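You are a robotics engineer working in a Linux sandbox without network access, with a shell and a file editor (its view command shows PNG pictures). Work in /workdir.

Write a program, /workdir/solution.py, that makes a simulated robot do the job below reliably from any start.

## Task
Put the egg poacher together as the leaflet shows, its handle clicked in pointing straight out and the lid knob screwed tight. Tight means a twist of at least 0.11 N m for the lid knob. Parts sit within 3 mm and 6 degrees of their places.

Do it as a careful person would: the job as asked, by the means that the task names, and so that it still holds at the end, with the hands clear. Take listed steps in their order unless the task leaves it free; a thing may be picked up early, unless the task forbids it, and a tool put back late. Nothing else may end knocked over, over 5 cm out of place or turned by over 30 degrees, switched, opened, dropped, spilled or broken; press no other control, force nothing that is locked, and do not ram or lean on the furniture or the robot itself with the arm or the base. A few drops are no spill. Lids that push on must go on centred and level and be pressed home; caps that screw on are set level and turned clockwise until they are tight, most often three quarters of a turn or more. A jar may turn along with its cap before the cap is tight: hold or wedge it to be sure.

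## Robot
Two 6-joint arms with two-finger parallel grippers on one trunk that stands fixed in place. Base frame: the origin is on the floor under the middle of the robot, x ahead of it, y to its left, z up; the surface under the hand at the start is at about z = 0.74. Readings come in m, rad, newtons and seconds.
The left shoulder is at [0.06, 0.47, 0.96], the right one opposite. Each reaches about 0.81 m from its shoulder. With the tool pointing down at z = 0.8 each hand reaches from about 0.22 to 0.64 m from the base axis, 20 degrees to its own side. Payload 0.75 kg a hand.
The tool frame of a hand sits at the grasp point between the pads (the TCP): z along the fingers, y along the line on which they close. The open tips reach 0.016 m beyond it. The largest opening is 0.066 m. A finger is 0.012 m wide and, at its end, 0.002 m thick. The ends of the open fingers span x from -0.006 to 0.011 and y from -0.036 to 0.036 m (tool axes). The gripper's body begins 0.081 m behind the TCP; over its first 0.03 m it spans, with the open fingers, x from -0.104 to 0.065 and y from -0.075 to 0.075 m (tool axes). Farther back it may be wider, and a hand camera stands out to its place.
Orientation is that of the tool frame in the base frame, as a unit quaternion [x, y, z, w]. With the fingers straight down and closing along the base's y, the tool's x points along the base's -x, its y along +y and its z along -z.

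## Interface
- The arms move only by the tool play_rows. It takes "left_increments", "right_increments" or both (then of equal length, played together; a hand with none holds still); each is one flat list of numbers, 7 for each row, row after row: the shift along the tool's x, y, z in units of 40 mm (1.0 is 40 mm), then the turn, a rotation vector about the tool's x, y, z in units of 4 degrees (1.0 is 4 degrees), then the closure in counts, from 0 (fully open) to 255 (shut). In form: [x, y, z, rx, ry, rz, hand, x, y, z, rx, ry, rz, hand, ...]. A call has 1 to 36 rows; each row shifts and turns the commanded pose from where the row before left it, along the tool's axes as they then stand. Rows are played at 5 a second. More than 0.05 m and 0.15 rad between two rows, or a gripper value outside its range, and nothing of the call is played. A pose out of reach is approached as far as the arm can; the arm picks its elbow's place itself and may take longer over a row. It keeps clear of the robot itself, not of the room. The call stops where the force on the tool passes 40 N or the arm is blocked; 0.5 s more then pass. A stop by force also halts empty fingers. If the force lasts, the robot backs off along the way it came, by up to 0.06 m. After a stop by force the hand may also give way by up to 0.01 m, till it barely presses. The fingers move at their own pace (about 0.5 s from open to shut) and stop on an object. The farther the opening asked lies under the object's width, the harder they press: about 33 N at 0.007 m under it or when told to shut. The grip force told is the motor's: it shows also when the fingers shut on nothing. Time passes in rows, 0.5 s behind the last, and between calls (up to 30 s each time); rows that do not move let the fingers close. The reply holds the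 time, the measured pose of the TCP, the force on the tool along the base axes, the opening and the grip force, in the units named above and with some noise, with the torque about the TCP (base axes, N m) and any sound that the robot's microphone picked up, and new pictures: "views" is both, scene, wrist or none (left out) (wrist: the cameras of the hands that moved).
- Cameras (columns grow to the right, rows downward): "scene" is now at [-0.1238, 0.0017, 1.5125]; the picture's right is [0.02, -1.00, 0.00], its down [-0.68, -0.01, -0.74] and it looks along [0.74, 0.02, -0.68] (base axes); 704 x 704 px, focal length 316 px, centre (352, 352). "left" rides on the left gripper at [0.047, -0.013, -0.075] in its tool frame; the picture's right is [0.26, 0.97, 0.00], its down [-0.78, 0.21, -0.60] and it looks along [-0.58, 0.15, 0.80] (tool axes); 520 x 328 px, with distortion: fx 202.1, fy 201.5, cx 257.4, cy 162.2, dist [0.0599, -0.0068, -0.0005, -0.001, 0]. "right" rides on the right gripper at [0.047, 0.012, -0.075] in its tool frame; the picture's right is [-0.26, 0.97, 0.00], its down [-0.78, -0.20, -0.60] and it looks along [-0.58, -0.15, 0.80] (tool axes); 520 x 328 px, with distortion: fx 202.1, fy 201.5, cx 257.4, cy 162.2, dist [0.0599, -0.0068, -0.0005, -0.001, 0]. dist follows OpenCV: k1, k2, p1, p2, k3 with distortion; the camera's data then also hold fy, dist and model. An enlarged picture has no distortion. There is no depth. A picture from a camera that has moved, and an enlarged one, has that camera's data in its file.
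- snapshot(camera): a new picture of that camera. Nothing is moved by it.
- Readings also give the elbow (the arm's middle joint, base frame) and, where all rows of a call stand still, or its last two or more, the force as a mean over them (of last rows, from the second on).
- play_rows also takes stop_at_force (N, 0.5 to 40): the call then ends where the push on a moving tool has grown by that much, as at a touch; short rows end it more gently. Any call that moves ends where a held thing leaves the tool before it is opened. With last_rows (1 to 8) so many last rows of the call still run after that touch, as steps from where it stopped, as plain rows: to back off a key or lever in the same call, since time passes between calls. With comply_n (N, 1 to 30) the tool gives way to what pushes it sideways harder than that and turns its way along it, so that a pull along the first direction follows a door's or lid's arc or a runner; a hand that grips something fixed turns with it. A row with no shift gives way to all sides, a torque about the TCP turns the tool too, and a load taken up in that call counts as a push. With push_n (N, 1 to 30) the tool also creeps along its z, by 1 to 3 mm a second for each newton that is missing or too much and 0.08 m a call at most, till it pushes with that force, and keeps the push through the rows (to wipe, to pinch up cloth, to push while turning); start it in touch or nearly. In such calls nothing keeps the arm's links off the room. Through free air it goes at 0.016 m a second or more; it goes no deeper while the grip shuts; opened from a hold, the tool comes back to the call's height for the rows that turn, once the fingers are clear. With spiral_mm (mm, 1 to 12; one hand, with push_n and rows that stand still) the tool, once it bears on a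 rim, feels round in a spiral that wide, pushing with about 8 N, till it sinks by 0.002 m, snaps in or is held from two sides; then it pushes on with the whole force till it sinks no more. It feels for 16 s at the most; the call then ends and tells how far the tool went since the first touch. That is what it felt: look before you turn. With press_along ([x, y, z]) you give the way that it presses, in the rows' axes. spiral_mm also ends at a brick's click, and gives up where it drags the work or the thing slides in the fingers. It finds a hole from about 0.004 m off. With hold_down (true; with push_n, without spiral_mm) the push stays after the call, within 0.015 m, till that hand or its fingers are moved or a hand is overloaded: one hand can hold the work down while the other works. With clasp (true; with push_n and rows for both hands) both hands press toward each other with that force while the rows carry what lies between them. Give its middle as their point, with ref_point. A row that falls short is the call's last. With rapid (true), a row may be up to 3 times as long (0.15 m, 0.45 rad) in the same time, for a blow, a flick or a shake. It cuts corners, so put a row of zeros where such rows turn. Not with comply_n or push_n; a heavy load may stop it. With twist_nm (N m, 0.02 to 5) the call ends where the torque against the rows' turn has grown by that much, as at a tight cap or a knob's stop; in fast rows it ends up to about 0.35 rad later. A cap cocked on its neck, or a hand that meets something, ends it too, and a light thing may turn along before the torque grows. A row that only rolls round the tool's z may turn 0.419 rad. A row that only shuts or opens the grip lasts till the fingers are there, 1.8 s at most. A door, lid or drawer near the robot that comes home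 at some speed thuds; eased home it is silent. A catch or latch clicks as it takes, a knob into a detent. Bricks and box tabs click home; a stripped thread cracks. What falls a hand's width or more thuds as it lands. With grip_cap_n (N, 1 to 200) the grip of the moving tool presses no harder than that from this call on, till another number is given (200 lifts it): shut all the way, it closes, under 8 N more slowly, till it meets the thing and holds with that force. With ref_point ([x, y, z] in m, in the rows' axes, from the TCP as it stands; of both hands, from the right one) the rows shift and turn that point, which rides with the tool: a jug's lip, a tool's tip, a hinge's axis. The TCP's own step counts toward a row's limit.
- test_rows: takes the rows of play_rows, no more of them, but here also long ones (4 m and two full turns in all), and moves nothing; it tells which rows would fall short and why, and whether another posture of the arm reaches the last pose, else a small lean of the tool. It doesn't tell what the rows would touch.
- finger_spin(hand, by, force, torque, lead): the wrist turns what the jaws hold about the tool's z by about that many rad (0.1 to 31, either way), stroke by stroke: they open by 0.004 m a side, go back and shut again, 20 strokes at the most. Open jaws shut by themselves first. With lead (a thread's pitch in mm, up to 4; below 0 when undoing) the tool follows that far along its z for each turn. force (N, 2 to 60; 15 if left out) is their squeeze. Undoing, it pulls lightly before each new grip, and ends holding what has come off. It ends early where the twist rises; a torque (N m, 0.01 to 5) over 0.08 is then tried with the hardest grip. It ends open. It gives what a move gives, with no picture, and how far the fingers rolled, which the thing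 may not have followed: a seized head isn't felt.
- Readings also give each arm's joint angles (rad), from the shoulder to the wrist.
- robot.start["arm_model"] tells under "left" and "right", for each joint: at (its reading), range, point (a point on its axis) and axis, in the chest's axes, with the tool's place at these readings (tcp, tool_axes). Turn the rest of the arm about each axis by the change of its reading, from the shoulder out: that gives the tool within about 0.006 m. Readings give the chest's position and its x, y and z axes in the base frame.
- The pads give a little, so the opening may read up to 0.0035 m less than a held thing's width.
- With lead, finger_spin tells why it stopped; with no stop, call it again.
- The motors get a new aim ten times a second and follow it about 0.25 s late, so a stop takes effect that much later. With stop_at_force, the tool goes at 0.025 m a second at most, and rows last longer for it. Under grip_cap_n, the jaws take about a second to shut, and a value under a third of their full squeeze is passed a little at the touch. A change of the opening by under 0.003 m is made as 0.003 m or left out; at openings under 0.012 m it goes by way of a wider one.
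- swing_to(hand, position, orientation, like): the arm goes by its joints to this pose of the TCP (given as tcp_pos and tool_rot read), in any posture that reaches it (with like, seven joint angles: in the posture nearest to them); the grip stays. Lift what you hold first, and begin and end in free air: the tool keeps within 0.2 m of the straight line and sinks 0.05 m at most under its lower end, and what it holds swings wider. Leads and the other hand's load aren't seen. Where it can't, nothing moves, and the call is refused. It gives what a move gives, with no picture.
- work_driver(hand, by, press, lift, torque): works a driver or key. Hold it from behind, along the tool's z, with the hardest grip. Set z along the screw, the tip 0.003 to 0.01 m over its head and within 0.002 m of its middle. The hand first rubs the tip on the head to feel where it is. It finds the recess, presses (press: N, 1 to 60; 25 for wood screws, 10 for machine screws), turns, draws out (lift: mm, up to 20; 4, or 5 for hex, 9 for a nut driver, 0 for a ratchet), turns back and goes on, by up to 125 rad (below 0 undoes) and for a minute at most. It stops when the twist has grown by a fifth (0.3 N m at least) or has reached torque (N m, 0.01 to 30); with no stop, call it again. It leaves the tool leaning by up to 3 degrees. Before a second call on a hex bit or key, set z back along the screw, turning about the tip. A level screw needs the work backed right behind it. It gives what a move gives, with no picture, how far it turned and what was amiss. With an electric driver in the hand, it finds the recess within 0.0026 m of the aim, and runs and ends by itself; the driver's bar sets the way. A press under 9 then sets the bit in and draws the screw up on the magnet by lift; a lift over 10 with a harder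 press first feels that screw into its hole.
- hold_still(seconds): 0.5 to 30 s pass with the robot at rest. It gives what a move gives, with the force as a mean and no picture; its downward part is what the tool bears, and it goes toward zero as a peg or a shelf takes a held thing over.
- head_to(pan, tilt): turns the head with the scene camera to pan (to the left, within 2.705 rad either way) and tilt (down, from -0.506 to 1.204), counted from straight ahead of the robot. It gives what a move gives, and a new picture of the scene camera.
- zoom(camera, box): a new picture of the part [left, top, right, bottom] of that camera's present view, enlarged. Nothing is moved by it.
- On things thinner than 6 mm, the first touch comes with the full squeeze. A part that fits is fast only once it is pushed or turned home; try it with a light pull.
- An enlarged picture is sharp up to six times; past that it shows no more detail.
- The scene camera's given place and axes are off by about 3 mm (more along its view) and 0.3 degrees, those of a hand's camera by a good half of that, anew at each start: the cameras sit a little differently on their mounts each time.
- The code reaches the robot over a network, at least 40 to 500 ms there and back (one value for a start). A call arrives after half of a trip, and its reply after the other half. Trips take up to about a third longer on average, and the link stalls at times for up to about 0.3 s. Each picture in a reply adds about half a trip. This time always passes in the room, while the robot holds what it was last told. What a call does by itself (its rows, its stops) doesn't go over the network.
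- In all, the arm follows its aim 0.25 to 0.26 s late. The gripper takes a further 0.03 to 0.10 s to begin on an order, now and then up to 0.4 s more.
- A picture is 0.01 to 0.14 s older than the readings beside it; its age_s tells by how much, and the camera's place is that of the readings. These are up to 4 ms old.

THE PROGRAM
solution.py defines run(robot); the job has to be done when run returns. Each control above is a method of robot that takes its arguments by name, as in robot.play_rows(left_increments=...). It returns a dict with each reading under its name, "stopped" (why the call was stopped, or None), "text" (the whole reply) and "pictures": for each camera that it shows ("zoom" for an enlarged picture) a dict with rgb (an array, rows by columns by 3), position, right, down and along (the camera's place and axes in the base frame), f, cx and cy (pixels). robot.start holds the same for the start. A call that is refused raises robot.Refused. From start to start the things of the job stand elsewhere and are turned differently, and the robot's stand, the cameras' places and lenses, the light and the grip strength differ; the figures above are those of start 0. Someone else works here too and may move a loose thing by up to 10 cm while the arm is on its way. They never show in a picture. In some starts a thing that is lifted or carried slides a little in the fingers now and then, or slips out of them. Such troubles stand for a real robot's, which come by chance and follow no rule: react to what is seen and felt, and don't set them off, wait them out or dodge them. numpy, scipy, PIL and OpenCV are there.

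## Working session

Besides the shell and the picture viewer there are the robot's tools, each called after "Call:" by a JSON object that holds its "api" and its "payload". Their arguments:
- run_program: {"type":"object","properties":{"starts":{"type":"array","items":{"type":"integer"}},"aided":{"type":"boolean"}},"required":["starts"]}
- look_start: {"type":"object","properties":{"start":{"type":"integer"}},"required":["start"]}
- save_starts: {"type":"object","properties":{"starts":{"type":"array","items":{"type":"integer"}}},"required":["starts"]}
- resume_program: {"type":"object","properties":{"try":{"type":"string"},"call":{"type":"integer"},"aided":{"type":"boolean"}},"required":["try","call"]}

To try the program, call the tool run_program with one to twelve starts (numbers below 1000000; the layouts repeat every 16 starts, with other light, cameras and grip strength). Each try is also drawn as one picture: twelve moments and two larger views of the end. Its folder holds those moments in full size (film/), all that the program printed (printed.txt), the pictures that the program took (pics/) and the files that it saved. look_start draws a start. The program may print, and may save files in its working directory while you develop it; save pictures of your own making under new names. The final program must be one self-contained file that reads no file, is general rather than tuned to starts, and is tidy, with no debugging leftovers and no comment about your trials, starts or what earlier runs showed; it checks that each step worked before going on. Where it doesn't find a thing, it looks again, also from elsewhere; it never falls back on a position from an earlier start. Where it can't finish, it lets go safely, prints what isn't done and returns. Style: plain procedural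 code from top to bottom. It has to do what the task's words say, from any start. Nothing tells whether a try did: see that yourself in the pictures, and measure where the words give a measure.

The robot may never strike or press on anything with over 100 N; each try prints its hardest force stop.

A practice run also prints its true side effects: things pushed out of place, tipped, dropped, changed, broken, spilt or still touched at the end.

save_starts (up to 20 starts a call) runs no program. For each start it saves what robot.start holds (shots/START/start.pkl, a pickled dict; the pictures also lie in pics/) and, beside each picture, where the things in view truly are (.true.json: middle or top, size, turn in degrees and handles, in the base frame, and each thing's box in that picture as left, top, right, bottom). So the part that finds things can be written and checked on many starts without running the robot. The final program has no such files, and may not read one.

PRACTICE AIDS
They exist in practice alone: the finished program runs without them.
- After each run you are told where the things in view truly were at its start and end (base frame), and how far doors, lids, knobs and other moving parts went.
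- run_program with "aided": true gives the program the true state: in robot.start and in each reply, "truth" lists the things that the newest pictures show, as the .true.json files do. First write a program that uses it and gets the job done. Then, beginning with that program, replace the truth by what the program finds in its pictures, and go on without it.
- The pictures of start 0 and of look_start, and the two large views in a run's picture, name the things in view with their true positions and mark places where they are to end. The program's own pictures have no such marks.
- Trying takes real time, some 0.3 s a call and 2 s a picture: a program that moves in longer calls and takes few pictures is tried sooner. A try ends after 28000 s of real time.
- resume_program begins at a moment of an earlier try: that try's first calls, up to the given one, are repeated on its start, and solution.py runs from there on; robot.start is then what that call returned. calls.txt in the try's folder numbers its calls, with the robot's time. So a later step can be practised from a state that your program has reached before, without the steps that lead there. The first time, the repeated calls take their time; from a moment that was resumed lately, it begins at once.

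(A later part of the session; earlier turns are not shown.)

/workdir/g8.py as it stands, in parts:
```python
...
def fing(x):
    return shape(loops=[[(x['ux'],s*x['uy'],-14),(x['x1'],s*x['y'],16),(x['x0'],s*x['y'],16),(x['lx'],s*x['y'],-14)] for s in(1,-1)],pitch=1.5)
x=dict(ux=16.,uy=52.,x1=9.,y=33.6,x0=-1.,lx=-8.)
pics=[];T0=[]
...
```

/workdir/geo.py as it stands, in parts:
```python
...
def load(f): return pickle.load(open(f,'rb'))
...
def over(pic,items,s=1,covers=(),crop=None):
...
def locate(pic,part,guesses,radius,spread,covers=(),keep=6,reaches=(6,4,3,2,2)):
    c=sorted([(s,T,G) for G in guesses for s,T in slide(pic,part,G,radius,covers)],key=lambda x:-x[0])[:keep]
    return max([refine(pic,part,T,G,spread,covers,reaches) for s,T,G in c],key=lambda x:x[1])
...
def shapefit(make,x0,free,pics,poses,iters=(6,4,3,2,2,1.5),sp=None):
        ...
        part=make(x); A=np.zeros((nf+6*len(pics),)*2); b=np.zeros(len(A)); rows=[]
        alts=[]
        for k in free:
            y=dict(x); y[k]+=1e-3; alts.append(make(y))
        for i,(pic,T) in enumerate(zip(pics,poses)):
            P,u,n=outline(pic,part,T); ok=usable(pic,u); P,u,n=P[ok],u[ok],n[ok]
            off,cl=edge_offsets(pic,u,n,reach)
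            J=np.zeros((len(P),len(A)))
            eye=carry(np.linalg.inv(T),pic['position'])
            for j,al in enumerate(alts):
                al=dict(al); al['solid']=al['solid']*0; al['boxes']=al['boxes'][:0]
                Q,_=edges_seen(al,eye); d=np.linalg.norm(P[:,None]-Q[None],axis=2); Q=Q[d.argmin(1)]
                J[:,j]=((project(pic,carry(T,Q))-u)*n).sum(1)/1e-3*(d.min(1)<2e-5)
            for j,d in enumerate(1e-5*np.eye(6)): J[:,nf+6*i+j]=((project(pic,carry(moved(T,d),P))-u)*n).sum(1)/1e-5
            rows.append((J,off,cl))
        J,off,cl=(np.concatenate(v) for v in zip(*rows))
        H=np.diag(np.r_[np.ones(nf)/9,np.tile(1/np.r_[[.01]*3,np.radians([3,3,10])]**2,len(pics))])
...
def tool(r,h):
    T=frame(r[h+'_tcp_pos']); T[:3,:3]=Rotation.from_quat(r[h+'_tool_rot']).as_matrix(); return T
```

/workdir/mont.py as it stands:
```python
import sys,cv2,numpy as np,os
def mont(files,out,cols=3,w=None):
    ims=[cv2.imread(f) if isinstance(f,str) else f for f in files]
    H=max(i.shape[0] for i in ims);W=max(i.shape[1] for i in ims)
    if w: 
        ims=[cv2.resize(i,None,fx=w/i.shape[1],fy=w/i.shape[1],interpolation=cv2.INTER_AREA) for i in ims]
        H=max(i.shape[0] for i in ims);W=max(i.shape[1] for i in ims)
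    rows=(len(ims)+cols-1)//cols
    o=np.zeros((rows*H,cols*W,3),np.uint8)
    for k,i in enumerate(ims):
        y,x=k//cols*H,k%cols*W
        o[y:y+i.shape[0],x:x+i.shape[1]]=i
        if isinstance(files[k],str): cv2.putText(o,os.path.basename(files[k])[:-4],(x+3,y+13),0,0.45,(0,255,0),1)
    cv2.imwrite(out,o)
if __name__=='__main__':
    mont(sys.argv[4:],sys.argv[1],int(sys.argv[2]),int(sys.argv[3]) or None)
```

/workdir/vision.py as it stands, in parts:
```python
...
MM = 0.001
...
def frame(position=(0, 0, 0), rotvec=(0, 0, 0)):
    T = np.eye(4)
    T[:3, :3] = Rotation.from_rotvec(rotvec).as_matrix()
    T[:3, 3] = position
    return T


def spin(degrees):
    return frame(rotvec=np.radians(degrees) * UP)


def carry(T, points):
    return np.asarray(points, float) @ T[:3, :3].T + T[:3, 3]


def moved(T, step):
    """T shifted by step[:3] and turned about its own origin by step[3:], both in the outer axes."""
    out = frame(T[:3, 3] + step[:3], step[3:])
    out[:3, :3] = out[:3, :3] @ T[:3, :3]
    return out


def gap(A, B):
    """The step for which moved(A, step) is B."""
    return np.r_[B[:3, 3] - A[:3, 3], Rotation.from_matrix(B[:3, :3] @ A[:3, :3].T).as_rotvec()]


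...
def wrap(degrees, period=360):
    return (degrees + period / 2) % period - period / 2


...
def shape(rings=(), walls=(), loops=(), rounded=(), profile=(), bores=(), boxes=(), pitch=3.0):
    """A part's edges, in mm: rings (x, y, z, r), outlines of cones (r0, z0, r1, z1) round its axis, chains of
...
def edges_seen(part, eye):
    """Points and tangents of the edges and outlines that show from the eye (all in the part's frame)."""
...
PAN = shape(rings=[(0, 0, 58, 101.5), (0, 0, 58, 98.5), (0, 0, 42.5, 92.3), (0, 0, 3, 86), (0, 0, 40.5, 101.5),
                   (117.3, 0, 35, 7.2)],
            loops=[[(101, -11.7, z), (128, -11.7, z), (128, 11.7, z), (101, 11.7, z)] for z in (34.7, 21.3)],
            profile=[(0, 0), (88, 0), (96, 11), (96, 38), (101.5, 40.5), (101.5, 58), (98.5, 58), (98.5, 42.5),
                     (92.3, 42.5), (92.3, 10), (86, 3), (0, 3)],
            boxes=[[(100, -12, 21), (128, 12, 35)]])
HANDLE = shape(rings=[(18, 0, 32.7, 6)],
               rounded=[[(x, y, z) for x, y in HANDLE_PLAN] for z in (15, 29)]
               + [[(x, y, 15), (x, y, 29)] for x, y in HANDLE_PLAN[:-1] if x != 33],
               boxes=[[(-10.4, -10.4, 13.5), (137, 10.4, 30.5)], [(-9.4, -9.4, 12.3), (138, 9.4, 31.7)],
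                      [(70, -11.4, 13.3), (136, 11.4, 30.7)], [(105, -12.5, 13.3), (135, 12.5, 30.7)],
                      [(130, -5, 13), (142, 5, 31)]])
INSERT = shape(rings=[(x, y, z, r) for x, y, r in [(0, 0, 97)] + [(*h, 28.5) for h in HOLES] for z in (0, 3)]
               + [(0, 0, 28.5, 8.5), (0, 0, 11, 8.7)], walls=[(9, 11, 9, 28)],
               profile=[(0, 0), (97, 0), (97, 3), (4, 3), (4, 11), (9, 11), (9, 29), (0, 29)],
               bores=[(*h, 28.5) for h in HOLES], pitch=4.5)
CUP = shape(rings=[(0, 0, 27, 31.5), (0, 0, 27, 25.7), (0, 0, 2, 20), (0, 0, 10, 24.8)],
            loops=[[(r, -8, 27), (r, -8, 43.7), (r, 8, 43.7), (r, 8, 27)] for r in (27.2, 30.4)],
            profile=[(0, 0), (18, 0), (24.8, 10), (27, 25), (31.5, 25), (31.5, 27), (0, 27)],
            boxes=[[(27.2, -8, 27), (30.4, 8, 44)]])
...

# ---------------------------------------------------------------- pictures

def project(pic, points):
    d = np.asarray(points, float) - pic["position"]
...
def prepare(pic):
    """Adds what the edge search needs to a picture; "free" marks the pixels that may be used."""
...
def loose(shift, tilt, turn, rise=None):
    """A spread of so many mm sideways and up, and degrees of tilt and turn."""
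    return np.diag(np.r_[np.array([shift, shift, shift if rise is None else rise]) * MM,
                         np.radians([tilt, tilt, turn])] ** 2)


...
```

View /workdir/pics/m.png

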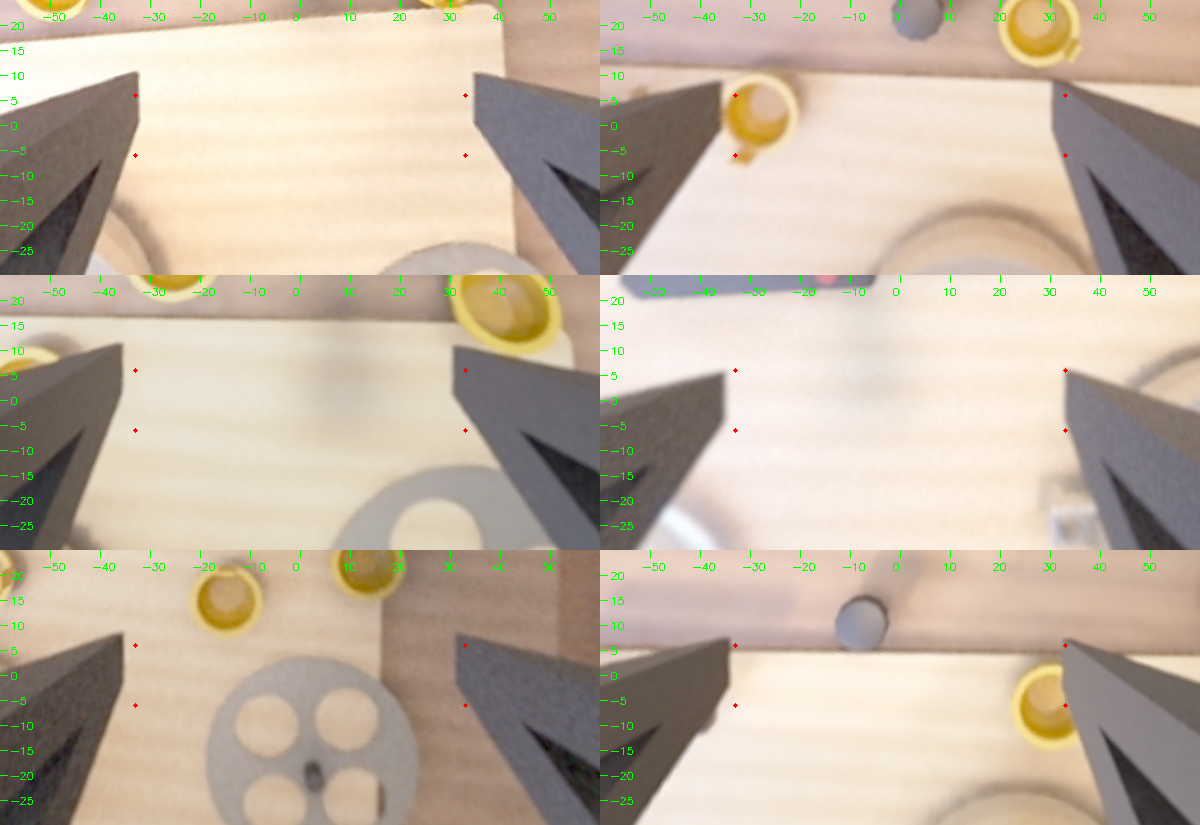

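```bash
cd /workdir; sed -i 's/pitch=1.5)/pitch=1.47)/; s/x=dict(ux=16.,uy=52.,x1=9.,y=33.6,x0=-1.,lx=-8.)/x=dict(ux=16.,uy=48.,x1=9.,y=33.6,x0=-1.,lx=-8.)/' g8.py; python3 g8.py
```

```text
0.54 0.635449955423327 [ 0.10264888 -0.66458135  0.85593155] [-0.63336554 -1.22755592 -0.40032422] [1.33706304 1.2352436  1.31350994]
{'ux': np.float64(15.02), 'uy': np.float64(47.7), 'x1': np.float64(9.18), 'y': np.float64(33.54), 'x0': np.float64(-1.6), 'lx': np.float64(-7.12)}
0.77 0.8387035787332784 [ 0.25369602 -0.79386704  1.14135409] [-0.45642817 -0.99858577 -0.24314089] [1.38363224 1.19995395 1.59778531]
{'ux': np.float64(14.96), 'uy': np.float64(47.4), 'x1': np.float64(9.18), 'y': np.float64(33.4), 'x0': np.float64(-1.32), 'lx': np.float64(-6.71)}
0.75 0.8517991543000436 [ 0.33551906 -0.78214703  1.14444196] [-0.34479424 -0.96321668 -0.33238904] [1.38852722 1.20098418 1.64432761]
{'ux': np.float64(15.03), 'uy': np.float64(47.14), 'x1': np.float64(9.21), 'y': np.float64(33.38), 'x0': np.float64(-1.27), 'lx': np.float64(-6.65)}
0.74 0.8530575000794105 [ 0.33402339 -0.78553558  1.12409951] [-0.34017816 -0.95297593 -0.3681019 ] [1.386771   1.2001341  1.64038508]
{'ux': np.float64(15.09), 'uy': np.float64(46.94), 'x1': np.float64(9.22), 'y': np.float64(33.37), 'x0': np.float64(-1.22), 'lx': np.float64(-6.67)}
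```

View /workdir/pics/m.png

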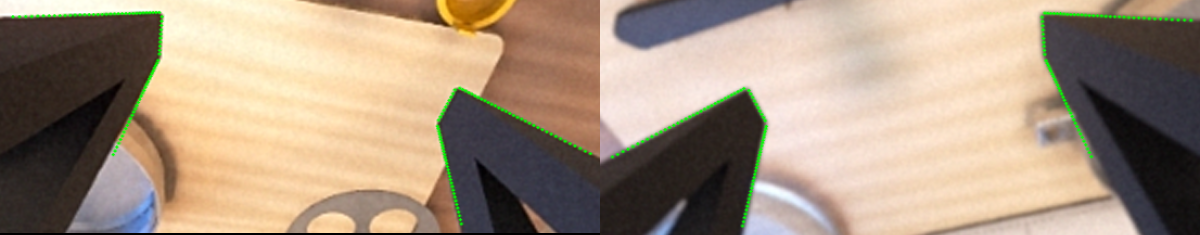

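```bash
cd /workdir; cat >> vision.py <<'EOF'


def mask_fingers(pic, tool, opening):
    """Marks the pixels that the fingers take up in a hand camera's picture as not to be used."""
    for side in (1, -1):
        corners = (np.array(FINGER_HULL) * MM + [0, opening / 2, 0]) * [1, side, 1]
        cloud = carry(tool, np.vstack([np.linspace(a, b, 8) for a in corners for b in corners]))
        cloud = cloud[(cloud - pic["position"]) @ pic["along"] > 0.008]
        hull = cv2.convexHull(project(pic, cloud).astype(np.int32))
        cv2.fillPoly(pic["free"], [hull], 0)
        cv2.polylines(pic["free"], [hull], True, 0, 7)
EOF
python3 - <<'EOF'
s=open('vision.py').read()
s=s.replace('''

# ---------------------------------------------------------------- pictures''','''# The fingers, in the tool's frame: the outline of the open tips, and the hull of one finger from its pad outward.
FINGERTIPS = shape(loops=[[(15, 47 * s, -14), (9.2, 33.4 * s, 16), (-1.2, 33.4 * s, 16), (-6.7, 33.4 * s, -14)]
                          for s in (1, -1)], pitch=1.5)
FINGER_HULL = [(-1.5, 0, 16), (9.5, 0, 16), (9.5, 1, 16), (-17, 0, -70), (17, 0, -45), (21, 25, -40), (-17, 25, -40),
               (21, 27, -48), (17, 27, -70), (-17, 27, -70)]


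# ---------------------------------------------------------------- pictures''',1)
open('vision.py','w').write(s)
EOF
cat >> geo.py <<'EOF'
def handpic(f,h,off=(0,0,0)):
    d=load(f); p=prepare(d['pic']); T=tool(d['r'],h); p['position']=p['position']-T[:3,:3]@np.array(off); mask_fingers(p,T,d['r'][h+'_opening']); return p,T,d
def fingercal(s,h):
    st=load(f'shots/{s}/start.pkl'); p=prepare(st['pictures'][h]); T=tool(st,h)
    return (np.linalg.inv(T)@locate(p,FINGERTIPS,[T],12,loose(2,.15,.15),keep=2)[0])[:3,3]
EOF
cat > g9.py <<'EOF'
from geo import *
np.set_printoptions(precision=1,suppress=True,linewidth=200)
def join(items):
    return shape(rings=[(0,0,0,1)])|{'sharp':np.vstack([np.c_[carry(T,e[:,:3]),e[:,3:]@T[:3,:3].T] for e,T in items])}
BOARD=shape(loops=[[(400,-550,751.7),(700,-550,751.7)],[(400,310,751.7),(700,310,751.7)]]+[[(x,y,751.7) for y in np.linspace(-540,300,5)] for x in (390,710)],pitch=10)
world=[(PAN,frame([.59,-.0748,.752])@spin(-90)),(BOARD,np.eye(4))]+[(CUP,frame(c)@spin(y)) for c,y in (([.403,-.134,.752],-114),([.426,.056,.752],170),([.33,-.002,.74],60),([.325,.166,.74],41))]+[(HANDLE,frame([.425,-.3205,.759])@spin(-90)),(INSERT,moved(frame([.562,.3163,.7516])@spin(-122),np.radians([0,0,0,-6.5,0,0])))]
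ims=[]
for h,n in (('right',11),('left',7)):
  off=fingercal(0,h); print(h,off*1000)
  for k in range(n):
    p,T,d=handpic(f'runs/005_start0/cal_{h[0]}{k}.pkl',h,off)
    its=[]
    for part,W in world:
        P,t=edges_seen(part,carry(np.linalg.inv(W),p['position'])); its.append((np.c_[P,t],frame(-T[:3,3])@W))
    M=join(its); G=frame(T[:3,3])
    c=p['position']; Gs=[moved(frame(c),np.radians([0,0,0,a,b,0]))@frame(-c)@G for a in(-3,0,3) for b in(-3,0,3)]
    X,s,m=locate(p,M,Gs,12,loose(15,4,4),reaches=(8,6,4,3,2,2))
    E=G@np.linalg.inv(X); true=E@T; g=gap(T,true)
    print(h,k,'tcp',T[:3,3]*1000,'yaw %.0f'%wrap(np.degrees(np.arctan2(-T[1,0],-T[0,0]))),'| err mm',g[:3]*1000,'deg',np.degrees(g[3:]),'tool',np.degrees(T[:3,:3].T@g[3:]),'%.2f'%s,m,np.degrees(d['r'][h+'_joint angles']).round(0))
    ims.append(over(p,[(M,X)]))
mont([ims[i] for i in (0,7,9,16)],'pics/m.png',2)
EOF
python3 g9.py
```

```text
right [ 0.2 -2.7 -3.3]
right 0 tcp [ 498.5 -200.5  921.4] yaw 45 | err mm [ 4.2 -4.4 -0.3] deg [-2.4  1.7  0.5] tool [ 0.5  2.9 -0.5] 0.70 586 [ 32.  34.   0.  66.   0.  80. -14.]
right 1 tcp [ 501.5 -198.7  876.4] yaw 45 | err mm [ 3.8 -4.2 -0.3] deg [-2.4  1.8  0.7] tool [ 0.4  3.  -0.7] 0.68 540 [ 32.  37.   0.  70.   0.  72. -14.]
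right 2 tcp [ 497.4 -201.3  906. ] yaw 45 | err mm [ 4.1 -4.2 -0.4] deg [-2.4  1.8  0.6] tool [ 0.4  2.9 -0.5] 0.68 574 [ 32.  36.   0.  66.   0.  80. -14.]
right 3 tcp [ 449.2 -200.8  891.5] yaw 20 | err mm [ 3.7 -5.5 -0.6] deg [-2.5  1.5  0.7] tool [ 1.8  2.2 -0.7] 0.67 619 [35. 28.  0. 82.  0. 71. 14.]
right 4 tcp [ 449.6 -100.2  900. ] yaw 0 | err mm [ 4.6 -7.  -0.3] deg [-2.7  1.2  0.5] tool [ 2.7  1.2 -0.5] 0.71 671 [43. 41.  0. 58. -0. 81. 43.]
right 5 tcp [399.8 -50.1 919.4] yaw -10 | err mm [ 5.4 -7.8 -0.4] deg [-2.9  0.8  0.3] tool [ 3.   0.3 -0.4] 0.72 957 [51. 41.  0. 55. -0. 85. 61.]
right 6 tcp [ 400.3 -248.2  944.4] yaw 45 | err mm [ 4.5 -4.8  1. ] deg [-2.4  1.8  0.7] tool [ 0.4  3.  -0.7] 0.67 842 [ 33.  13.   0.  96.   0.  73. -12.]
right 7 tcp [ 548.9 -249.9  902. ] yaw 90 | err mm [ 1.7 -1.8 -0.7] deg [-2.1  1.8  0.5] tool [-1.8  2.1 -0.5] 0.66 1181 [ 24.  40.   0.  59.   0.  81. -66.]
right 8 tcp [ 549.7 -250.   901.8] yaw 120 | err mm [ 1.8 -1.2 -0.2] deg [-2.1  2.1  0.5] tool [-2.8  0.8 -0.5] 0.66 1631 [ 24.  41.   0.  58.   0.  81. -96.]
right 9 tcp [ 559.6 -100.1  901.5] yaw 37 | err mm [ 3.2 -3.5 -2.4] deg [-2.8  1.4  0.1] tool [ 1.3  2.8 -0.5] 0.68 414 [36. 50.  0. 43.  0. 72. -1.]
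right 10 tcp [ 500.4 -200.   909.5] yaw 45 | err mm [ 4.  -4.1 -0.6] deg [-2.4  1.8  0.6] tool [ 0.5  3.  -0.5] 0.68 559 [ 32.  36.   0.  65.   0.  80. -13.]
left [ 1.9 -1.4 -1.6]
left 0 tcp [527.9 329.6 903.1] yaw -15 | err mm [ 0.  -0.5 -0.6] deg [-2.3  0.1 -1.2] tool [ 2.2 -0.5  1.2] 0.87 443 [17. 30.  0. 77.  1. 73.  1.]
left 1 tcp [530.9 329.  856.8] yaw -15 | err mm [ 0.6  0.  -0.2] deg [-2.2  0.2 -0.9] tool [ 2.2 -0.3  0.9] 0.83 422 [17. 34.  0. 80.  1. 66.  1.]
left 2 tcp [525.7 330.4 888.3] yaw -15 | err mm [ 0.2 -0.5 -0.5] deg [-2.2  0.2 -1.1] tool [ 2.2 -0.4  1.1] 0.86 444 [17. 32.  0. 77.  1. 73.  1.]
left 3 tcp [548.  358.9 901.5] yaw -80 | err mm [ 0.3  0.8 -0.9] deg [-2.5 -0.1 -1.3] tool [ 0.3 -2.5  1.3] 0.74 1269 [ 13.  33.   0.  73.   1.  75. -67.]
left 4 tcp [549.5 260.9 902.9] yaw 60 | err mm [0.3 0.1 0.8] deg [-2.6  0.5 -1.8] tool [0.8 2.5 1.7] 0.83 500 [23. 39.  0. 61.  1. 80. 83.]
left 5 tcp [450.8  50.9 903.2] yaw -45 | err mm [-2.5 -4.1  5.4] deg [-0.9  1.9 -0.3] tool [2.  0.7 0.3] 0.54 754 [47. 49.  0. 43.  0. 86.  2.]
left 6 tcp [500.5  20.2 905.2] yaw -45 | err mm [2.1 3.  1.8] deg [-1.5  1.1 -1.6] tool [ 2.3 -0.3  1. ] 0.71 524 [46. 50.  0. 43. -0. 69.  1.]
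```

```bash
cd /workdir; ls; cat lib.py
```

```text
__pycache__
corr.pkl
g1.py
g2.py
g3.py
g4.py
g5.py
g6.py
g7.py
g8.py
g9.py
geo.py
lib.py
mont.py
ov.py
pics
runs
shots
solution.py
start0
vis.py
vision.py
import numpy as np, pickle, os, sys
from scipy.spatial.transform import Rotation as Rot
np.set_printoptions(precision=4,suppress=True,linewidth=200)
SH={'left':np.array([0.06,0.47,0.96]),'right':np.array([0.06,-0.47,0.96])}
def pose(r,h): return np.array(r[h+'_tcp_pos']), Rot.from_quat(r[h+'_tool_rot'])
def down(yaw,tilt=0,az=None):
    R=Rot.from_euler('z',yaw,degrees=True)*Rot.from_quat([0,1,0,0])
    az=np.radians(yaw if az is None else az)
    return Rot.from_rotvec(np.radians(tilt)*np.array([np.sin(az),-np.cos(az),0]))*R
def wrist_dist(h,p,R): return np.linalg.norm(np.array(p)-0.2*R.apply([0,0,1])-SH[h])
def azim(h,p): return np.degrees(np.arctan2(p[1]-SH[h][1],p[0]-SH[h][0]))
def auto(h,p,yaw,lim=0.585):
    for t in range(0,70):
        R=down(yaw,t,azim(h,p))
        if wrist_dist(h,p,R)<lim: return R
    raise ValueError
def rows(p0,R0,p1,R1,g,step=0.03,astep=0.12,n=None,tail=0):
    rv=(R0.inv()*R1).as_rotvec()
    n=n or max(1,int(np.ceil(max(np.linalg.norm(p1-p0)/step,np.linalg.norm(rv)/astep))))
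    out=[]
    for i in range(n):
        Ri=R0*Rot.from_rotvec(rv*i/n)
        out+=list(Ri.inv().apply((p1-p0)/n)/0.04)+list(np.degrees(rv/n)/4)+[g]
    out+=[0,0,0,0,0,0,g]*tail
    return [float(v) for v in out]
class Bot:
    def __init__(s,robot):
        s.robot=robot; s.r=robot.start
        s.cmd={h:pose(s.r,h) for h in SH}; s.g={h:0 for h in SH}; s.log=[]
    def go(s,h,p=None,R=None,g=None,step=0.03,astep=0.12,n=None,tail=0,**k):
        p=s.cmd[h][0] if p is None else np.array(p,float)
        R=s.cmd[h][1] if R is None else R
        if g is not None: s.g[h]=g
        k.setdefault('views','none')
        r=s.r=s.robot.play_rows(**{h+'_increments':rows(*s.cmd[h],p,R,s.g[h],step,astep,n,tail)},**k)
        s.cmd[h]=(p,R)
        q,Q=pose(r,h)
        extra=[l for l in r['text'].split('\n') if not l.startswith(('left','right','chest','head','time'))]
        print(h,'t',r['time'],'to',p,'err mm',((q-p)*1000).round(1),'deg',np.degrees((Q*R.inv()).as_rotvec()).round(1),r['stopped'],'F',r[h+'_ft_force'],'op',r[h+'_opening'],extra)
        return r
    def keep(s,r,name):
        pickle.dump({'r':{k:v for k,v in s.r.items() if k!='pictures'},'pic':list(r['pictures'].values())[0],'truth':r.get('truth'),'cmd':{h:(c[0],c[1].as_quat()) for h,c in s.cmd.items()}},open(name+'.pkl','wb'))
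    def snap(s,cam,name=None):
        r=s.robot.snapshot(camera=cam)
        if name: s.keep(r,name)
        return r['pictures'][cam]
    def zoom(s,cam,box,name=None):
        r=s.robot.zoom(camera=cam,box=[float(b) for b in box])
        if name: s.keep(r,name)
        return r['pictures']['zoom']
def proj(c,P):
    d=np.asarray(P,float)-c['position']
    z=d@c['along']; x=d@c['right']/z; y=d@c['down']/z
    if 'dist' in c:
        k1,k2,p1,p2,k3=c['dist']; r2=x*x+y*y; f=1+k1*r2+k2*r2*r2
        x,y=x*f+2*p1*x*y+p2*(r2+2*x*x), y*f+p1*(r2+2*y*y)+2*p2*x*y
    return np.stack([c['cx']+c['f']*x,c['cy']+c.get('fy',c['f'])*y],-1)
```

```bash
cd /workdir; cat vision.py
```

```text
import cv2
import numpy as np
from scipy.spatial.transform import Rotation

MM = 0.001
UP = np.array([0.0, 0.0, 1.0])


# ---------------------------------------------------------------- poses

def unit(v):
    return v / np.maximum(np.linalg.norm(v, axis=-1, keepdims=True), 1e-12)


def frame(position=(0, 0, 0), rotvec=(0, 0, 0)):
    T = np.eye(4)
    T[:3, :3] = Rotation.from_rotvec(rotvec).as_matrix()
    T[:3, 3] = position
    return T


def spin(degrees):
    return frame(rotvec=np.radians(degrees) * UP)


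def carry(T, points):
    return np.asarray(points, float) @ T[:3, :3].T + T[:3, 3]


def moved(T, step):
    """T shifted by step[:3] and turned about its own origin by step[3:], both in the outer axes."""
    out = frame(T[:3, 3] + step[:3], step[3:])
    out[:3, :3] = out[:3, :3] @ T[:3, :3]
    return out


def gap(A, B):
    """The step for which moved(A, step) is B."""
    return np.r_[B[:3, 3] - A[:3, 3], Rotation.from_matrix(B[:3, :3] @ A[:3, :3].T).as_rotvec()]


def yaw_of(T):
    return np.degrees(np.arctan2(T[1, 0] - T[0, 1], T[0, 0] + T[1, 1]))


def tilt_of(T):
    return np.degrees(np.arccos(np.clip(T[2, 2], -1, 1)))


def wrap(degrees, period=360):
    return (degrees + period / 2) % period - period / 2


# ---------------------------------------------------------------- shapes

def chain(corners, pitch):
    """Points along a chain of straight edges, each with its tangent."""
    out = []
    for a, b in zip(np.array(corners[:-1], float), np.array(corners[1:], float)):
        n = int(np.clip(1.5 * np.linalg.norm(b - a) / pitch, 2, 40))
        out += [np.r_[a + (b - a) * (k + 1) / (n + 1), unit(b - a)] for k in range(n)]
    return np.array(out)


def shape(rings=(), walls=(), loops=(), rounded=(), profile=(), bores=(), boxes=(), pitch=3.0):
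    """A part's edges, in mm: rings (x, y, z, r), outlines of cones (r0, z0, r1, z1) round its axis, chains of
    sharp edges and chains of 3 mm roundings. The turned profile, less its bores (x, y, r), and the boxes hide edges."""
    sharp, round_edges = [chain(loop, pitch) for loop in loops], [chain(loop, pitch) for loop in rounded]
    for x, y, z, r in rings:
        a = np.linspace(0, 2 * np.pi, int(np.clip(2 * np.pi * r / pitch, 24, 120)), endpoint=False)
        sharp.append(np.c_[x + r * np.cos(a), y + r * np.sin(a), 0 * a + z, -np.sin(a), np.cos(a), 0 * a])
    cones = [(r0 + (r1 - r0) * t, z0 + (z1 - z0) * t, r1 - r0, z1 - z0)
             for r0, z0, r1, z1 in walls for t in np.linspace(0.15, 0.85, 5)]
    solid = np.zeros((400, 480), np.uint8)
    if len(profile):
        half = np.round(np.array(profile) * 4 + [0, 160]).astype(np.int32)
        cv2.fillPoly(solid, [half], 1)
        solid = cv2.erode(solid, np.ones((5, 5), np.uint8))
    return {"sharp": np.vstack(sharp) * MM, "round": np.vstack(round_edges + [np.zeros((0, 6))]) * MM,
            "cones": np.array(cones, float).reshape(-1, 4) * MM, "solid": solid,
            "bores": np.array(bores, float).reshape(-1, 3) * MM,
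            "boxes": np.array(boxes, float).reshape(-1, 2, 3) * MM}


def hidden(part, points, eye):
    """Which points (in the part's frame) the part's solid hides from the eye."""
    way = unit(eye - points)
    out = np.zeros(len(points), bool)
    if part["solid"].any():
        ray = points[:, None] + way[:, None] * np.r_[1.5:30:1.0, 30:230:2.0][None, :, None] * MM
        r = np.clip(np.hypot(ray[..., 0], ray[..., 1]) * 4000, 0, 479).astype(int)
        z = np.clip(ray[..., 2] * 4000 + 160, 0, 399).astype(int)
        inside = part["solid"][z, r] > 0
        for x, y, radius in part["bores"]:
            inside &= np.hypot(ray[..., 0] - x, ray[..., 1] - y) > radius + 0.5 * MM
        out |= inside.any(1)
    for low, high in part["boxes"]:
        a, b = (low + 0.4 * MM - points) / (way + 1e-12), (high - 0.4 * MM - points) / (way + 1e-12)
        out |= np.maximum(np.minimum(a, b).max(1), 0) < np.maximum(a, b).min(1)
    return out


def edges_seen(part, eye):
    """Points and tangents of the edges and outlines that show from the eye (all in the part's frame)."""
    r, z, dr, dz = part["cones"].T
    cosine = (dz * r + dr * (eye[2] - z)) / (dz * np.hypot(eye[0], eye[1]) + 1e-12)
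    ok = np.abs(cosine) < 0.98
    r, z, dr, dz = (np.tile(v[ok], 2) for v in (r, z, dr, dz))
    a = np.arctan2(eye[1], eye[0]) + np.r_[np.arccos(cosine[ok]), -np.arccos(cosine[ok])]
    rods = part["round"]
    aside = np.c_[3 * MM * unit(np.cross(rods[:, 3:], eye - rods[:, :3])), 0 * rods[:, 3:]]
    edges = np.vstack([part["sharp"], rods + aside, rods - aside,
                       np.c_[r * np.cos(a), r * np.sin(a), z, dr * np.cos(a), dr * np.sin(a), dz]])
    points, tangents = edges[:, :3], unit(edges[:, 3:])
    show = ~hidden(part, points, eye)
    return points[show], tangents[show]


# Each part's frame has its origin at the middle of its underside (the handle's: of its peg's) and z up.
# x points to the pan's lug, along the handle, to a cup's tab and between two holes of the insert.
HOLES = [(52 * np.cos(a), 52 * np.sin(a)) for a in np.radians([45, 135, 225, 315])]
HANDLE_PLAN = [(-8, -8), (33, -8), (134, -11), (143, 0), (134, 11), (33, 8), (-8, 8), (-8, -8)]
PAN = shape(rings=[(0, 0, 58, 101.5), (0, 0, 58, 98.5), (0, 0, 42.5, 92.3), (0, 0, 3, 86), (0, 0, 40.5, 101.5),
                   (117.3, 0, 35, 7.2)],
            loops=[[(101, -11.7, z), (128, -11.7, z), (128, 11.7, z), (101, 11.7, z)] for z in (34.7, 21.3)],
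            profile=[(0, 0), (88, 0), (96, 11), (96, 38), (101.5, 40.5), (101.5, 58), (98.5, 58), (98.5, 42.5),
                     (92.3, 42.5), (92.3, 10), (86, 3), (0, 3)],
            boxes=[[(100, -12, 21), (128, 12, 35)]])
HANDLE = shape(rings=[(18, 0, 32.7, 6)],
               rounded=[[(x, y, z) for x, y in HANDLE_PLAN] for z in (15, 29)]
               + [[(x, y, 15), (x, y, 29)] for x, y in HANDLE_PLAN[:-1] if x != 33],
               boxes=[[(-10.4, -10.4, 13.5), (137, 10.4, 30.5)], [(-9.4, -9.4, 12.3), (138, 9.4, 31.7)],
                      [(70, -11.4, 13.3), (136, 11.4, 30.7)], [(105, -12.5, 13.3), (135, 12.5, 30.7)],
                      [(130, -5, 13), (142, 5, 31)]])
INSERT = shape(rings=[(x, y, z, r) for x, y, r in [(0, 0, 97)] + [(*h, 28.5) for h in HOLES] for z in (0, 3)]
               + [(0, 0, 28.5, 8.5), (0, 0, 11, 8.7)], walls=[(9, 11, 9, 28)],
               profile=[(0, 0), (97, 0), (97, 3), (4, 3), (4, 11), (9, 11), (9, 29), (0, 29)],
               bores=[(*h, 28.5) for h in HOLES], pitch=4.5)
CUP = shape(rings=[(0, 0, 27, 31.5), (0, 0, 27, 25.7), (0, 0, 2, 20), (0, 0, 10, 24.8)],
            loops=[[(r, -8, 27), (r, -8, 43.7), (r, 8, 43.7), (r, 8, 27)] for r in (27.2, 30.4)],
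            profile=[(0, 0), (18, 0), (24.8, 10), (27, 25), (31.5, 25), (31.5, 27), (0, 27)],
            boxes=[[(27.2, -8, 27), (30.4, 8, 44)]])
LID = shape(rings=[(0, 0, 7, 102.5), (0, 0, 12.5, 94), (0, 0, 53.7, 13.5), (0, 0, 38.5, 13.8)],
            walls=[(13.8, 39, 13.8, 53), (3, 54, 3, 65)],
            profile=[(0, 38), (13.8, 38), (13.8, 54), (3, 54), (3, 66), (0, 66)])
KNOB = shape(rings=[(0, 0, 27, 20.5), (0, 0, 13, 20.5), (0, 0, 0.3, 12.8)],
             walls=[(20.5, 13, 20.5, 27), (12.8, 0, 12.8, 10)],
             profile=[(0, 0), (12.8, 0), (12.8, 10), (20.5, 13), (20.5, 27), (0, 28)])
# The fingers, in the tool's frame: the outline of the open tips, and the hull of one finger from its pad outward.
FINGERTIPS = shape(loops=[[(15, 47 * s, -14), (9.2, 33.4 * s, 16), (-1.2, 33.4 * s, 16), (-6.7, 33.4 * s, -14)]
                          for s in (1, -1)], pitch=1.5)
FINGER_HULL = [(-1.5, 0, 16), (9.5, 0, 16), (9.5, 1, 16), (-17, 0, -70), (17, 0, -45), (21, 25, -40), (-17, 25, -40),
               (21, 27, -48), (17, 27, -70), (-17, 27, -70)]


# ---------------------------------------------------------------- pictures

def project(pic, points):
    d = np.asarray(points, float) - pic["position"]
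    depth = np.maximum(d @ pic["along"], 0.004)
    x, y = d @ pic["right"] / depth, d @ pic["down"] / depth
    if "dist" in pic:
        k1, k2, p1, p2 = pic["dist"][:4]
        r2 = np.minimum(x * x + y * y, 4.0)
        k = 1 + k1 * r2 + k2 * r2 * r2
        x, y = x * k + 2 * p1 * x * y + p2 * (r2 + 2 * x * x), y * k + p1 * (r2 + 2 * y * y) + 2 * p2 * x * y
    return np.stack([pic["cx"] + pic["f"] * x, pic["cy"] + pic.get("fy", pic["f"]) * y], -1)


def on_level(pic, pixel, z):
    """Where the ray through a pixel of an undistorted picture meets the level z."""
    ray = (pic["along"] + (pixel[0] - pic["cx"]) / pic["f"] * pic["right"]
           + (pixel[1] - pic["cy"]) / pic["f"] * pic["down"])
    return pic["position"] + ray * (z - pic["position"][2]) / ray[2]


def sample(image, pixels):
    flat = pixels.reshape(-1, pixels.shape[-2], 2).astype(np.float32)
    out = cv2.remap(image, flat, None, cv2.INTER_LINEAR, borderMode=cv2.BORDER_REPLICATE)
    return out.reshape(pixels.shape[:-1] + image.shape[2:])


def prepare(pic):
    """Adds what the edge search needs to a picture; "free" marks the pixels that may be used."""
    image = 16 * np.sqrt(pic["rgb"].astype(np.float32) + 4)
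    pic["image"] = cv2.GaussianBlur(image, (0, 0), 0.7)
    soft = cv2.GaussianBlur(image, (0, 0), 1.2)
    gx, gy = cv2.Sobel(soft, -1, 1, 0, scale=1 / 8), cv2.Sobel(soft, -1, 0, 1, scale=1 / 8)
    pic["tensor"] = np.dstack([(gx * gx).sum(2), (gx * gy).sum(2), (gy * gy).sum(2)])
    pic["free"] = np.pad(np.ones(np.subtract(image.shape[:2], 6), np.uint8), 3)
    return pic


def usable(pic, pixels):
    rows, columns = pic["free"].shape
    return pic["free"][np.clip(pixels[..., 1], 0, rows - 1).astype(int),
                       np.clip(pixels[..., 0], 0, columns - 1).astype(int)] > 0


def outline(pic, part, T, covers=()):
    """A part's edge points that should show in a picture: in its own frame, as pixels, and their normals."""
    points, tangents = edges_seen(part, carry(np.linalg.inv(T), pic["position"]))
    world = carry(T, points)
    show = (world - pic["position"]) @ pic["along"] > 0.02
    for other, pose in covers:
        back = np.linalg.inv(pose)
        show &= ~hidden(other, carry(back, world), carry(back, pic["position"]))
    pixels = project(pic, world)
    along = unit(project(pic, carry(T, points + 1e-4 * tangents)) - pixels)
    return points[show], pixels[show], along[show][:, ::-1] * [1, -1]


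def edge_strength(pic, pixels, normals):
    """From 0 to 1: how clearly an edge with that normal runs through each pixel."""
    xx, xy, yy = np.moveaxis(sample(pic["tensor"], pixels), -1, 0)
    across = xx * normals[..., 0] ** 2 + 2 * xy * normals[..., 0] * normals[..., 1] + yy * normals[..., 1] ** 2
    g = np.maximum(np.sqrt(np.maximum(across, 0)) - 1.5 * np.sqrt(np.maximum(xx + yy - across, 0)), 0)
    return g / (g + 3.0)


def edge_offsets(pic, pixels, normals, reach):
    """For each pixel, the way along its normal to the best edge within reach, and that edge's clearness."""
    steps = np.arange(-reach - 1.0, reach + 1.01, 0.5)
    line = pixels[:, None] + steps[None, :, None] * normals[:, None]
    side = normals[:, None, ::-1] * [1, -1]
    colours = sum(sample(pic["image"], line + s * side) for s in (-1.2, 0, 1.2)) / 3
    g = np.linalg.norm(colours[:, 2:] - colours[:, :-2], axis=2)
    a, b, c = g[:, :-2], g[:, 1:-1], g[:, 2:]
    at = steps[2:-2]
    clear = b / (b + 5.0) * ((b >= a) & (b > c)) * usable(pic, line[:, 2:-2])
    best = (np.arange(len(g)), np.argmax(clear * np.exp(-(at / reach) ** 2), axis=1))
    fine = 0.25 * (a[best] - c[best]) / np.minimum(a[best] - 2 * b[best] + c[best], -1e-6)
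    return at[best[1]] + np.clip(fine, -0.25, 0.25), clear[best]


def refine(pic, part, T, prior, spread, covers=(), reaches=(6, 4, 3, 2, 2)):
    """Pulls a part's pose onto the picture's edges, held loosely to the prior pose by the 6 x 6 spread.
    Gives the pose, the share of its edges that the picture bears out, and how many points showed."""
    hold = np.linalg.inv(spread)
    for reach in reaches:
        points, pixels, normals = outline(pic, part, T, covers)
        show = usable(pic, pixels)
        if show.sum() < 10:
            return T, 0.0, 0
        points, pixels, normals = points[show], pixels[show], normals[show]
        offsets, clear = edge_offsets(pic, pixels, normals, reach)
        J = np.stack([((project(pic, carry(moved(T, d), points)) - pixels) * normals).sum(1)
                      for d in 1e-5 * np.eye(6)], 1) / 1e-5
        step = np.zeros(6)
        for _ in range(4):
            w = 0.5 * clear ** 2 / (1 + ((offsets - J @ step) / (0.3 * reach)) ** 2) ** 2
            step = np.linalg.solve(J.T @ (J * w[:, None]) + hold, J.T @ (w * offsets) + hold @ gap(T, prior))
        T = moved(T, step)
    borne = np.minimum(clear / 0.6, 1) * np.exp(-0.5 * ((offsets - J @ step) / 0.8) ** 2)
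    return T, float(borne.mean()), len(points)


def loose(shift, tilt, turn, rise=None):
    """A spread of so many mm sideways and up, and degrees of tilt and turn."""
    return np.diag(np.r_[np.array([shift, shift, shift if rise is None else rise]) * MM,
                         np.radians([tilt, tilt, turn])] ** 2)


def slide(pic, part, T, radius, covers=(), keep=3):
    """The best few places for a part as it slides across the view by up to so many pixels, with their scores."""
    points, pixels, normals = outline(pic, part, T, covers)
    if len(points) < 10:
        return []
    pick = slice(None, None, max(1, len(points) // 110))
    stride = max(1.5, radius / 30)
    steps = np.arange(-radius, radius + 0.1, stride)
    shifts = np.stack(np.meshgrid(steps, steps), -1)
    spots = shifts[:, :, None] + pixels[pick]
    show = usable(pic, spots)
    score = ((edge_strength(pic, spots, normals[pick]) * show).sum(2) + 1) / (show.sum(2) + 12)
    score = score.astype(np.float32)
    peaks = np.argwhere(score >= cv2.dilate(score, np.ones((5, 5), np.uint8)))
    peaks = sorted(peaks, key=lambda k: -score[tuple(k)])[:keep]
    middle = carry(T, points).mean(0)
    sight = unit(middle - pic["position"])
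    across = np.array([unit(np.cross(sight, pic["down"])), unit(np.cross(sight, pic["right"]))])
    rate = (project(pic, middle + MM * across) - project(pic, middle)).T / MM
    return [(float(score[tuple(k)]), moved(T, np.r_[np.linalg.solve(rate, shifts[tuple(k)]) @ across, 0, 0, 0]))
            for k in peaks]


def mask_fingers(pic, tool, opening):
    """Marks the pixels that the fingers take up in a hand camera's picture as not to be used."""
    for side in (1, -1):
        corners = (np.array(FINGER_HULL) * MM + [0, opening / 2, 0]) * [1, side, 1]
        cloud = carry(tool, np.vstack([np.linspace(a, b, 8) for a in corners for b in corners]))
        cloud = cloud[(cloud - pic["position"]) @ pic["along"] > 0.008]
        hull = cv2.convexHull(project(pic, cloud).astype(np.int32))
        cv2.fillPoly(pic["free"], [hull], 0)
        cv2.polylines(pic["free"], [hull], True, 0, 7)
```

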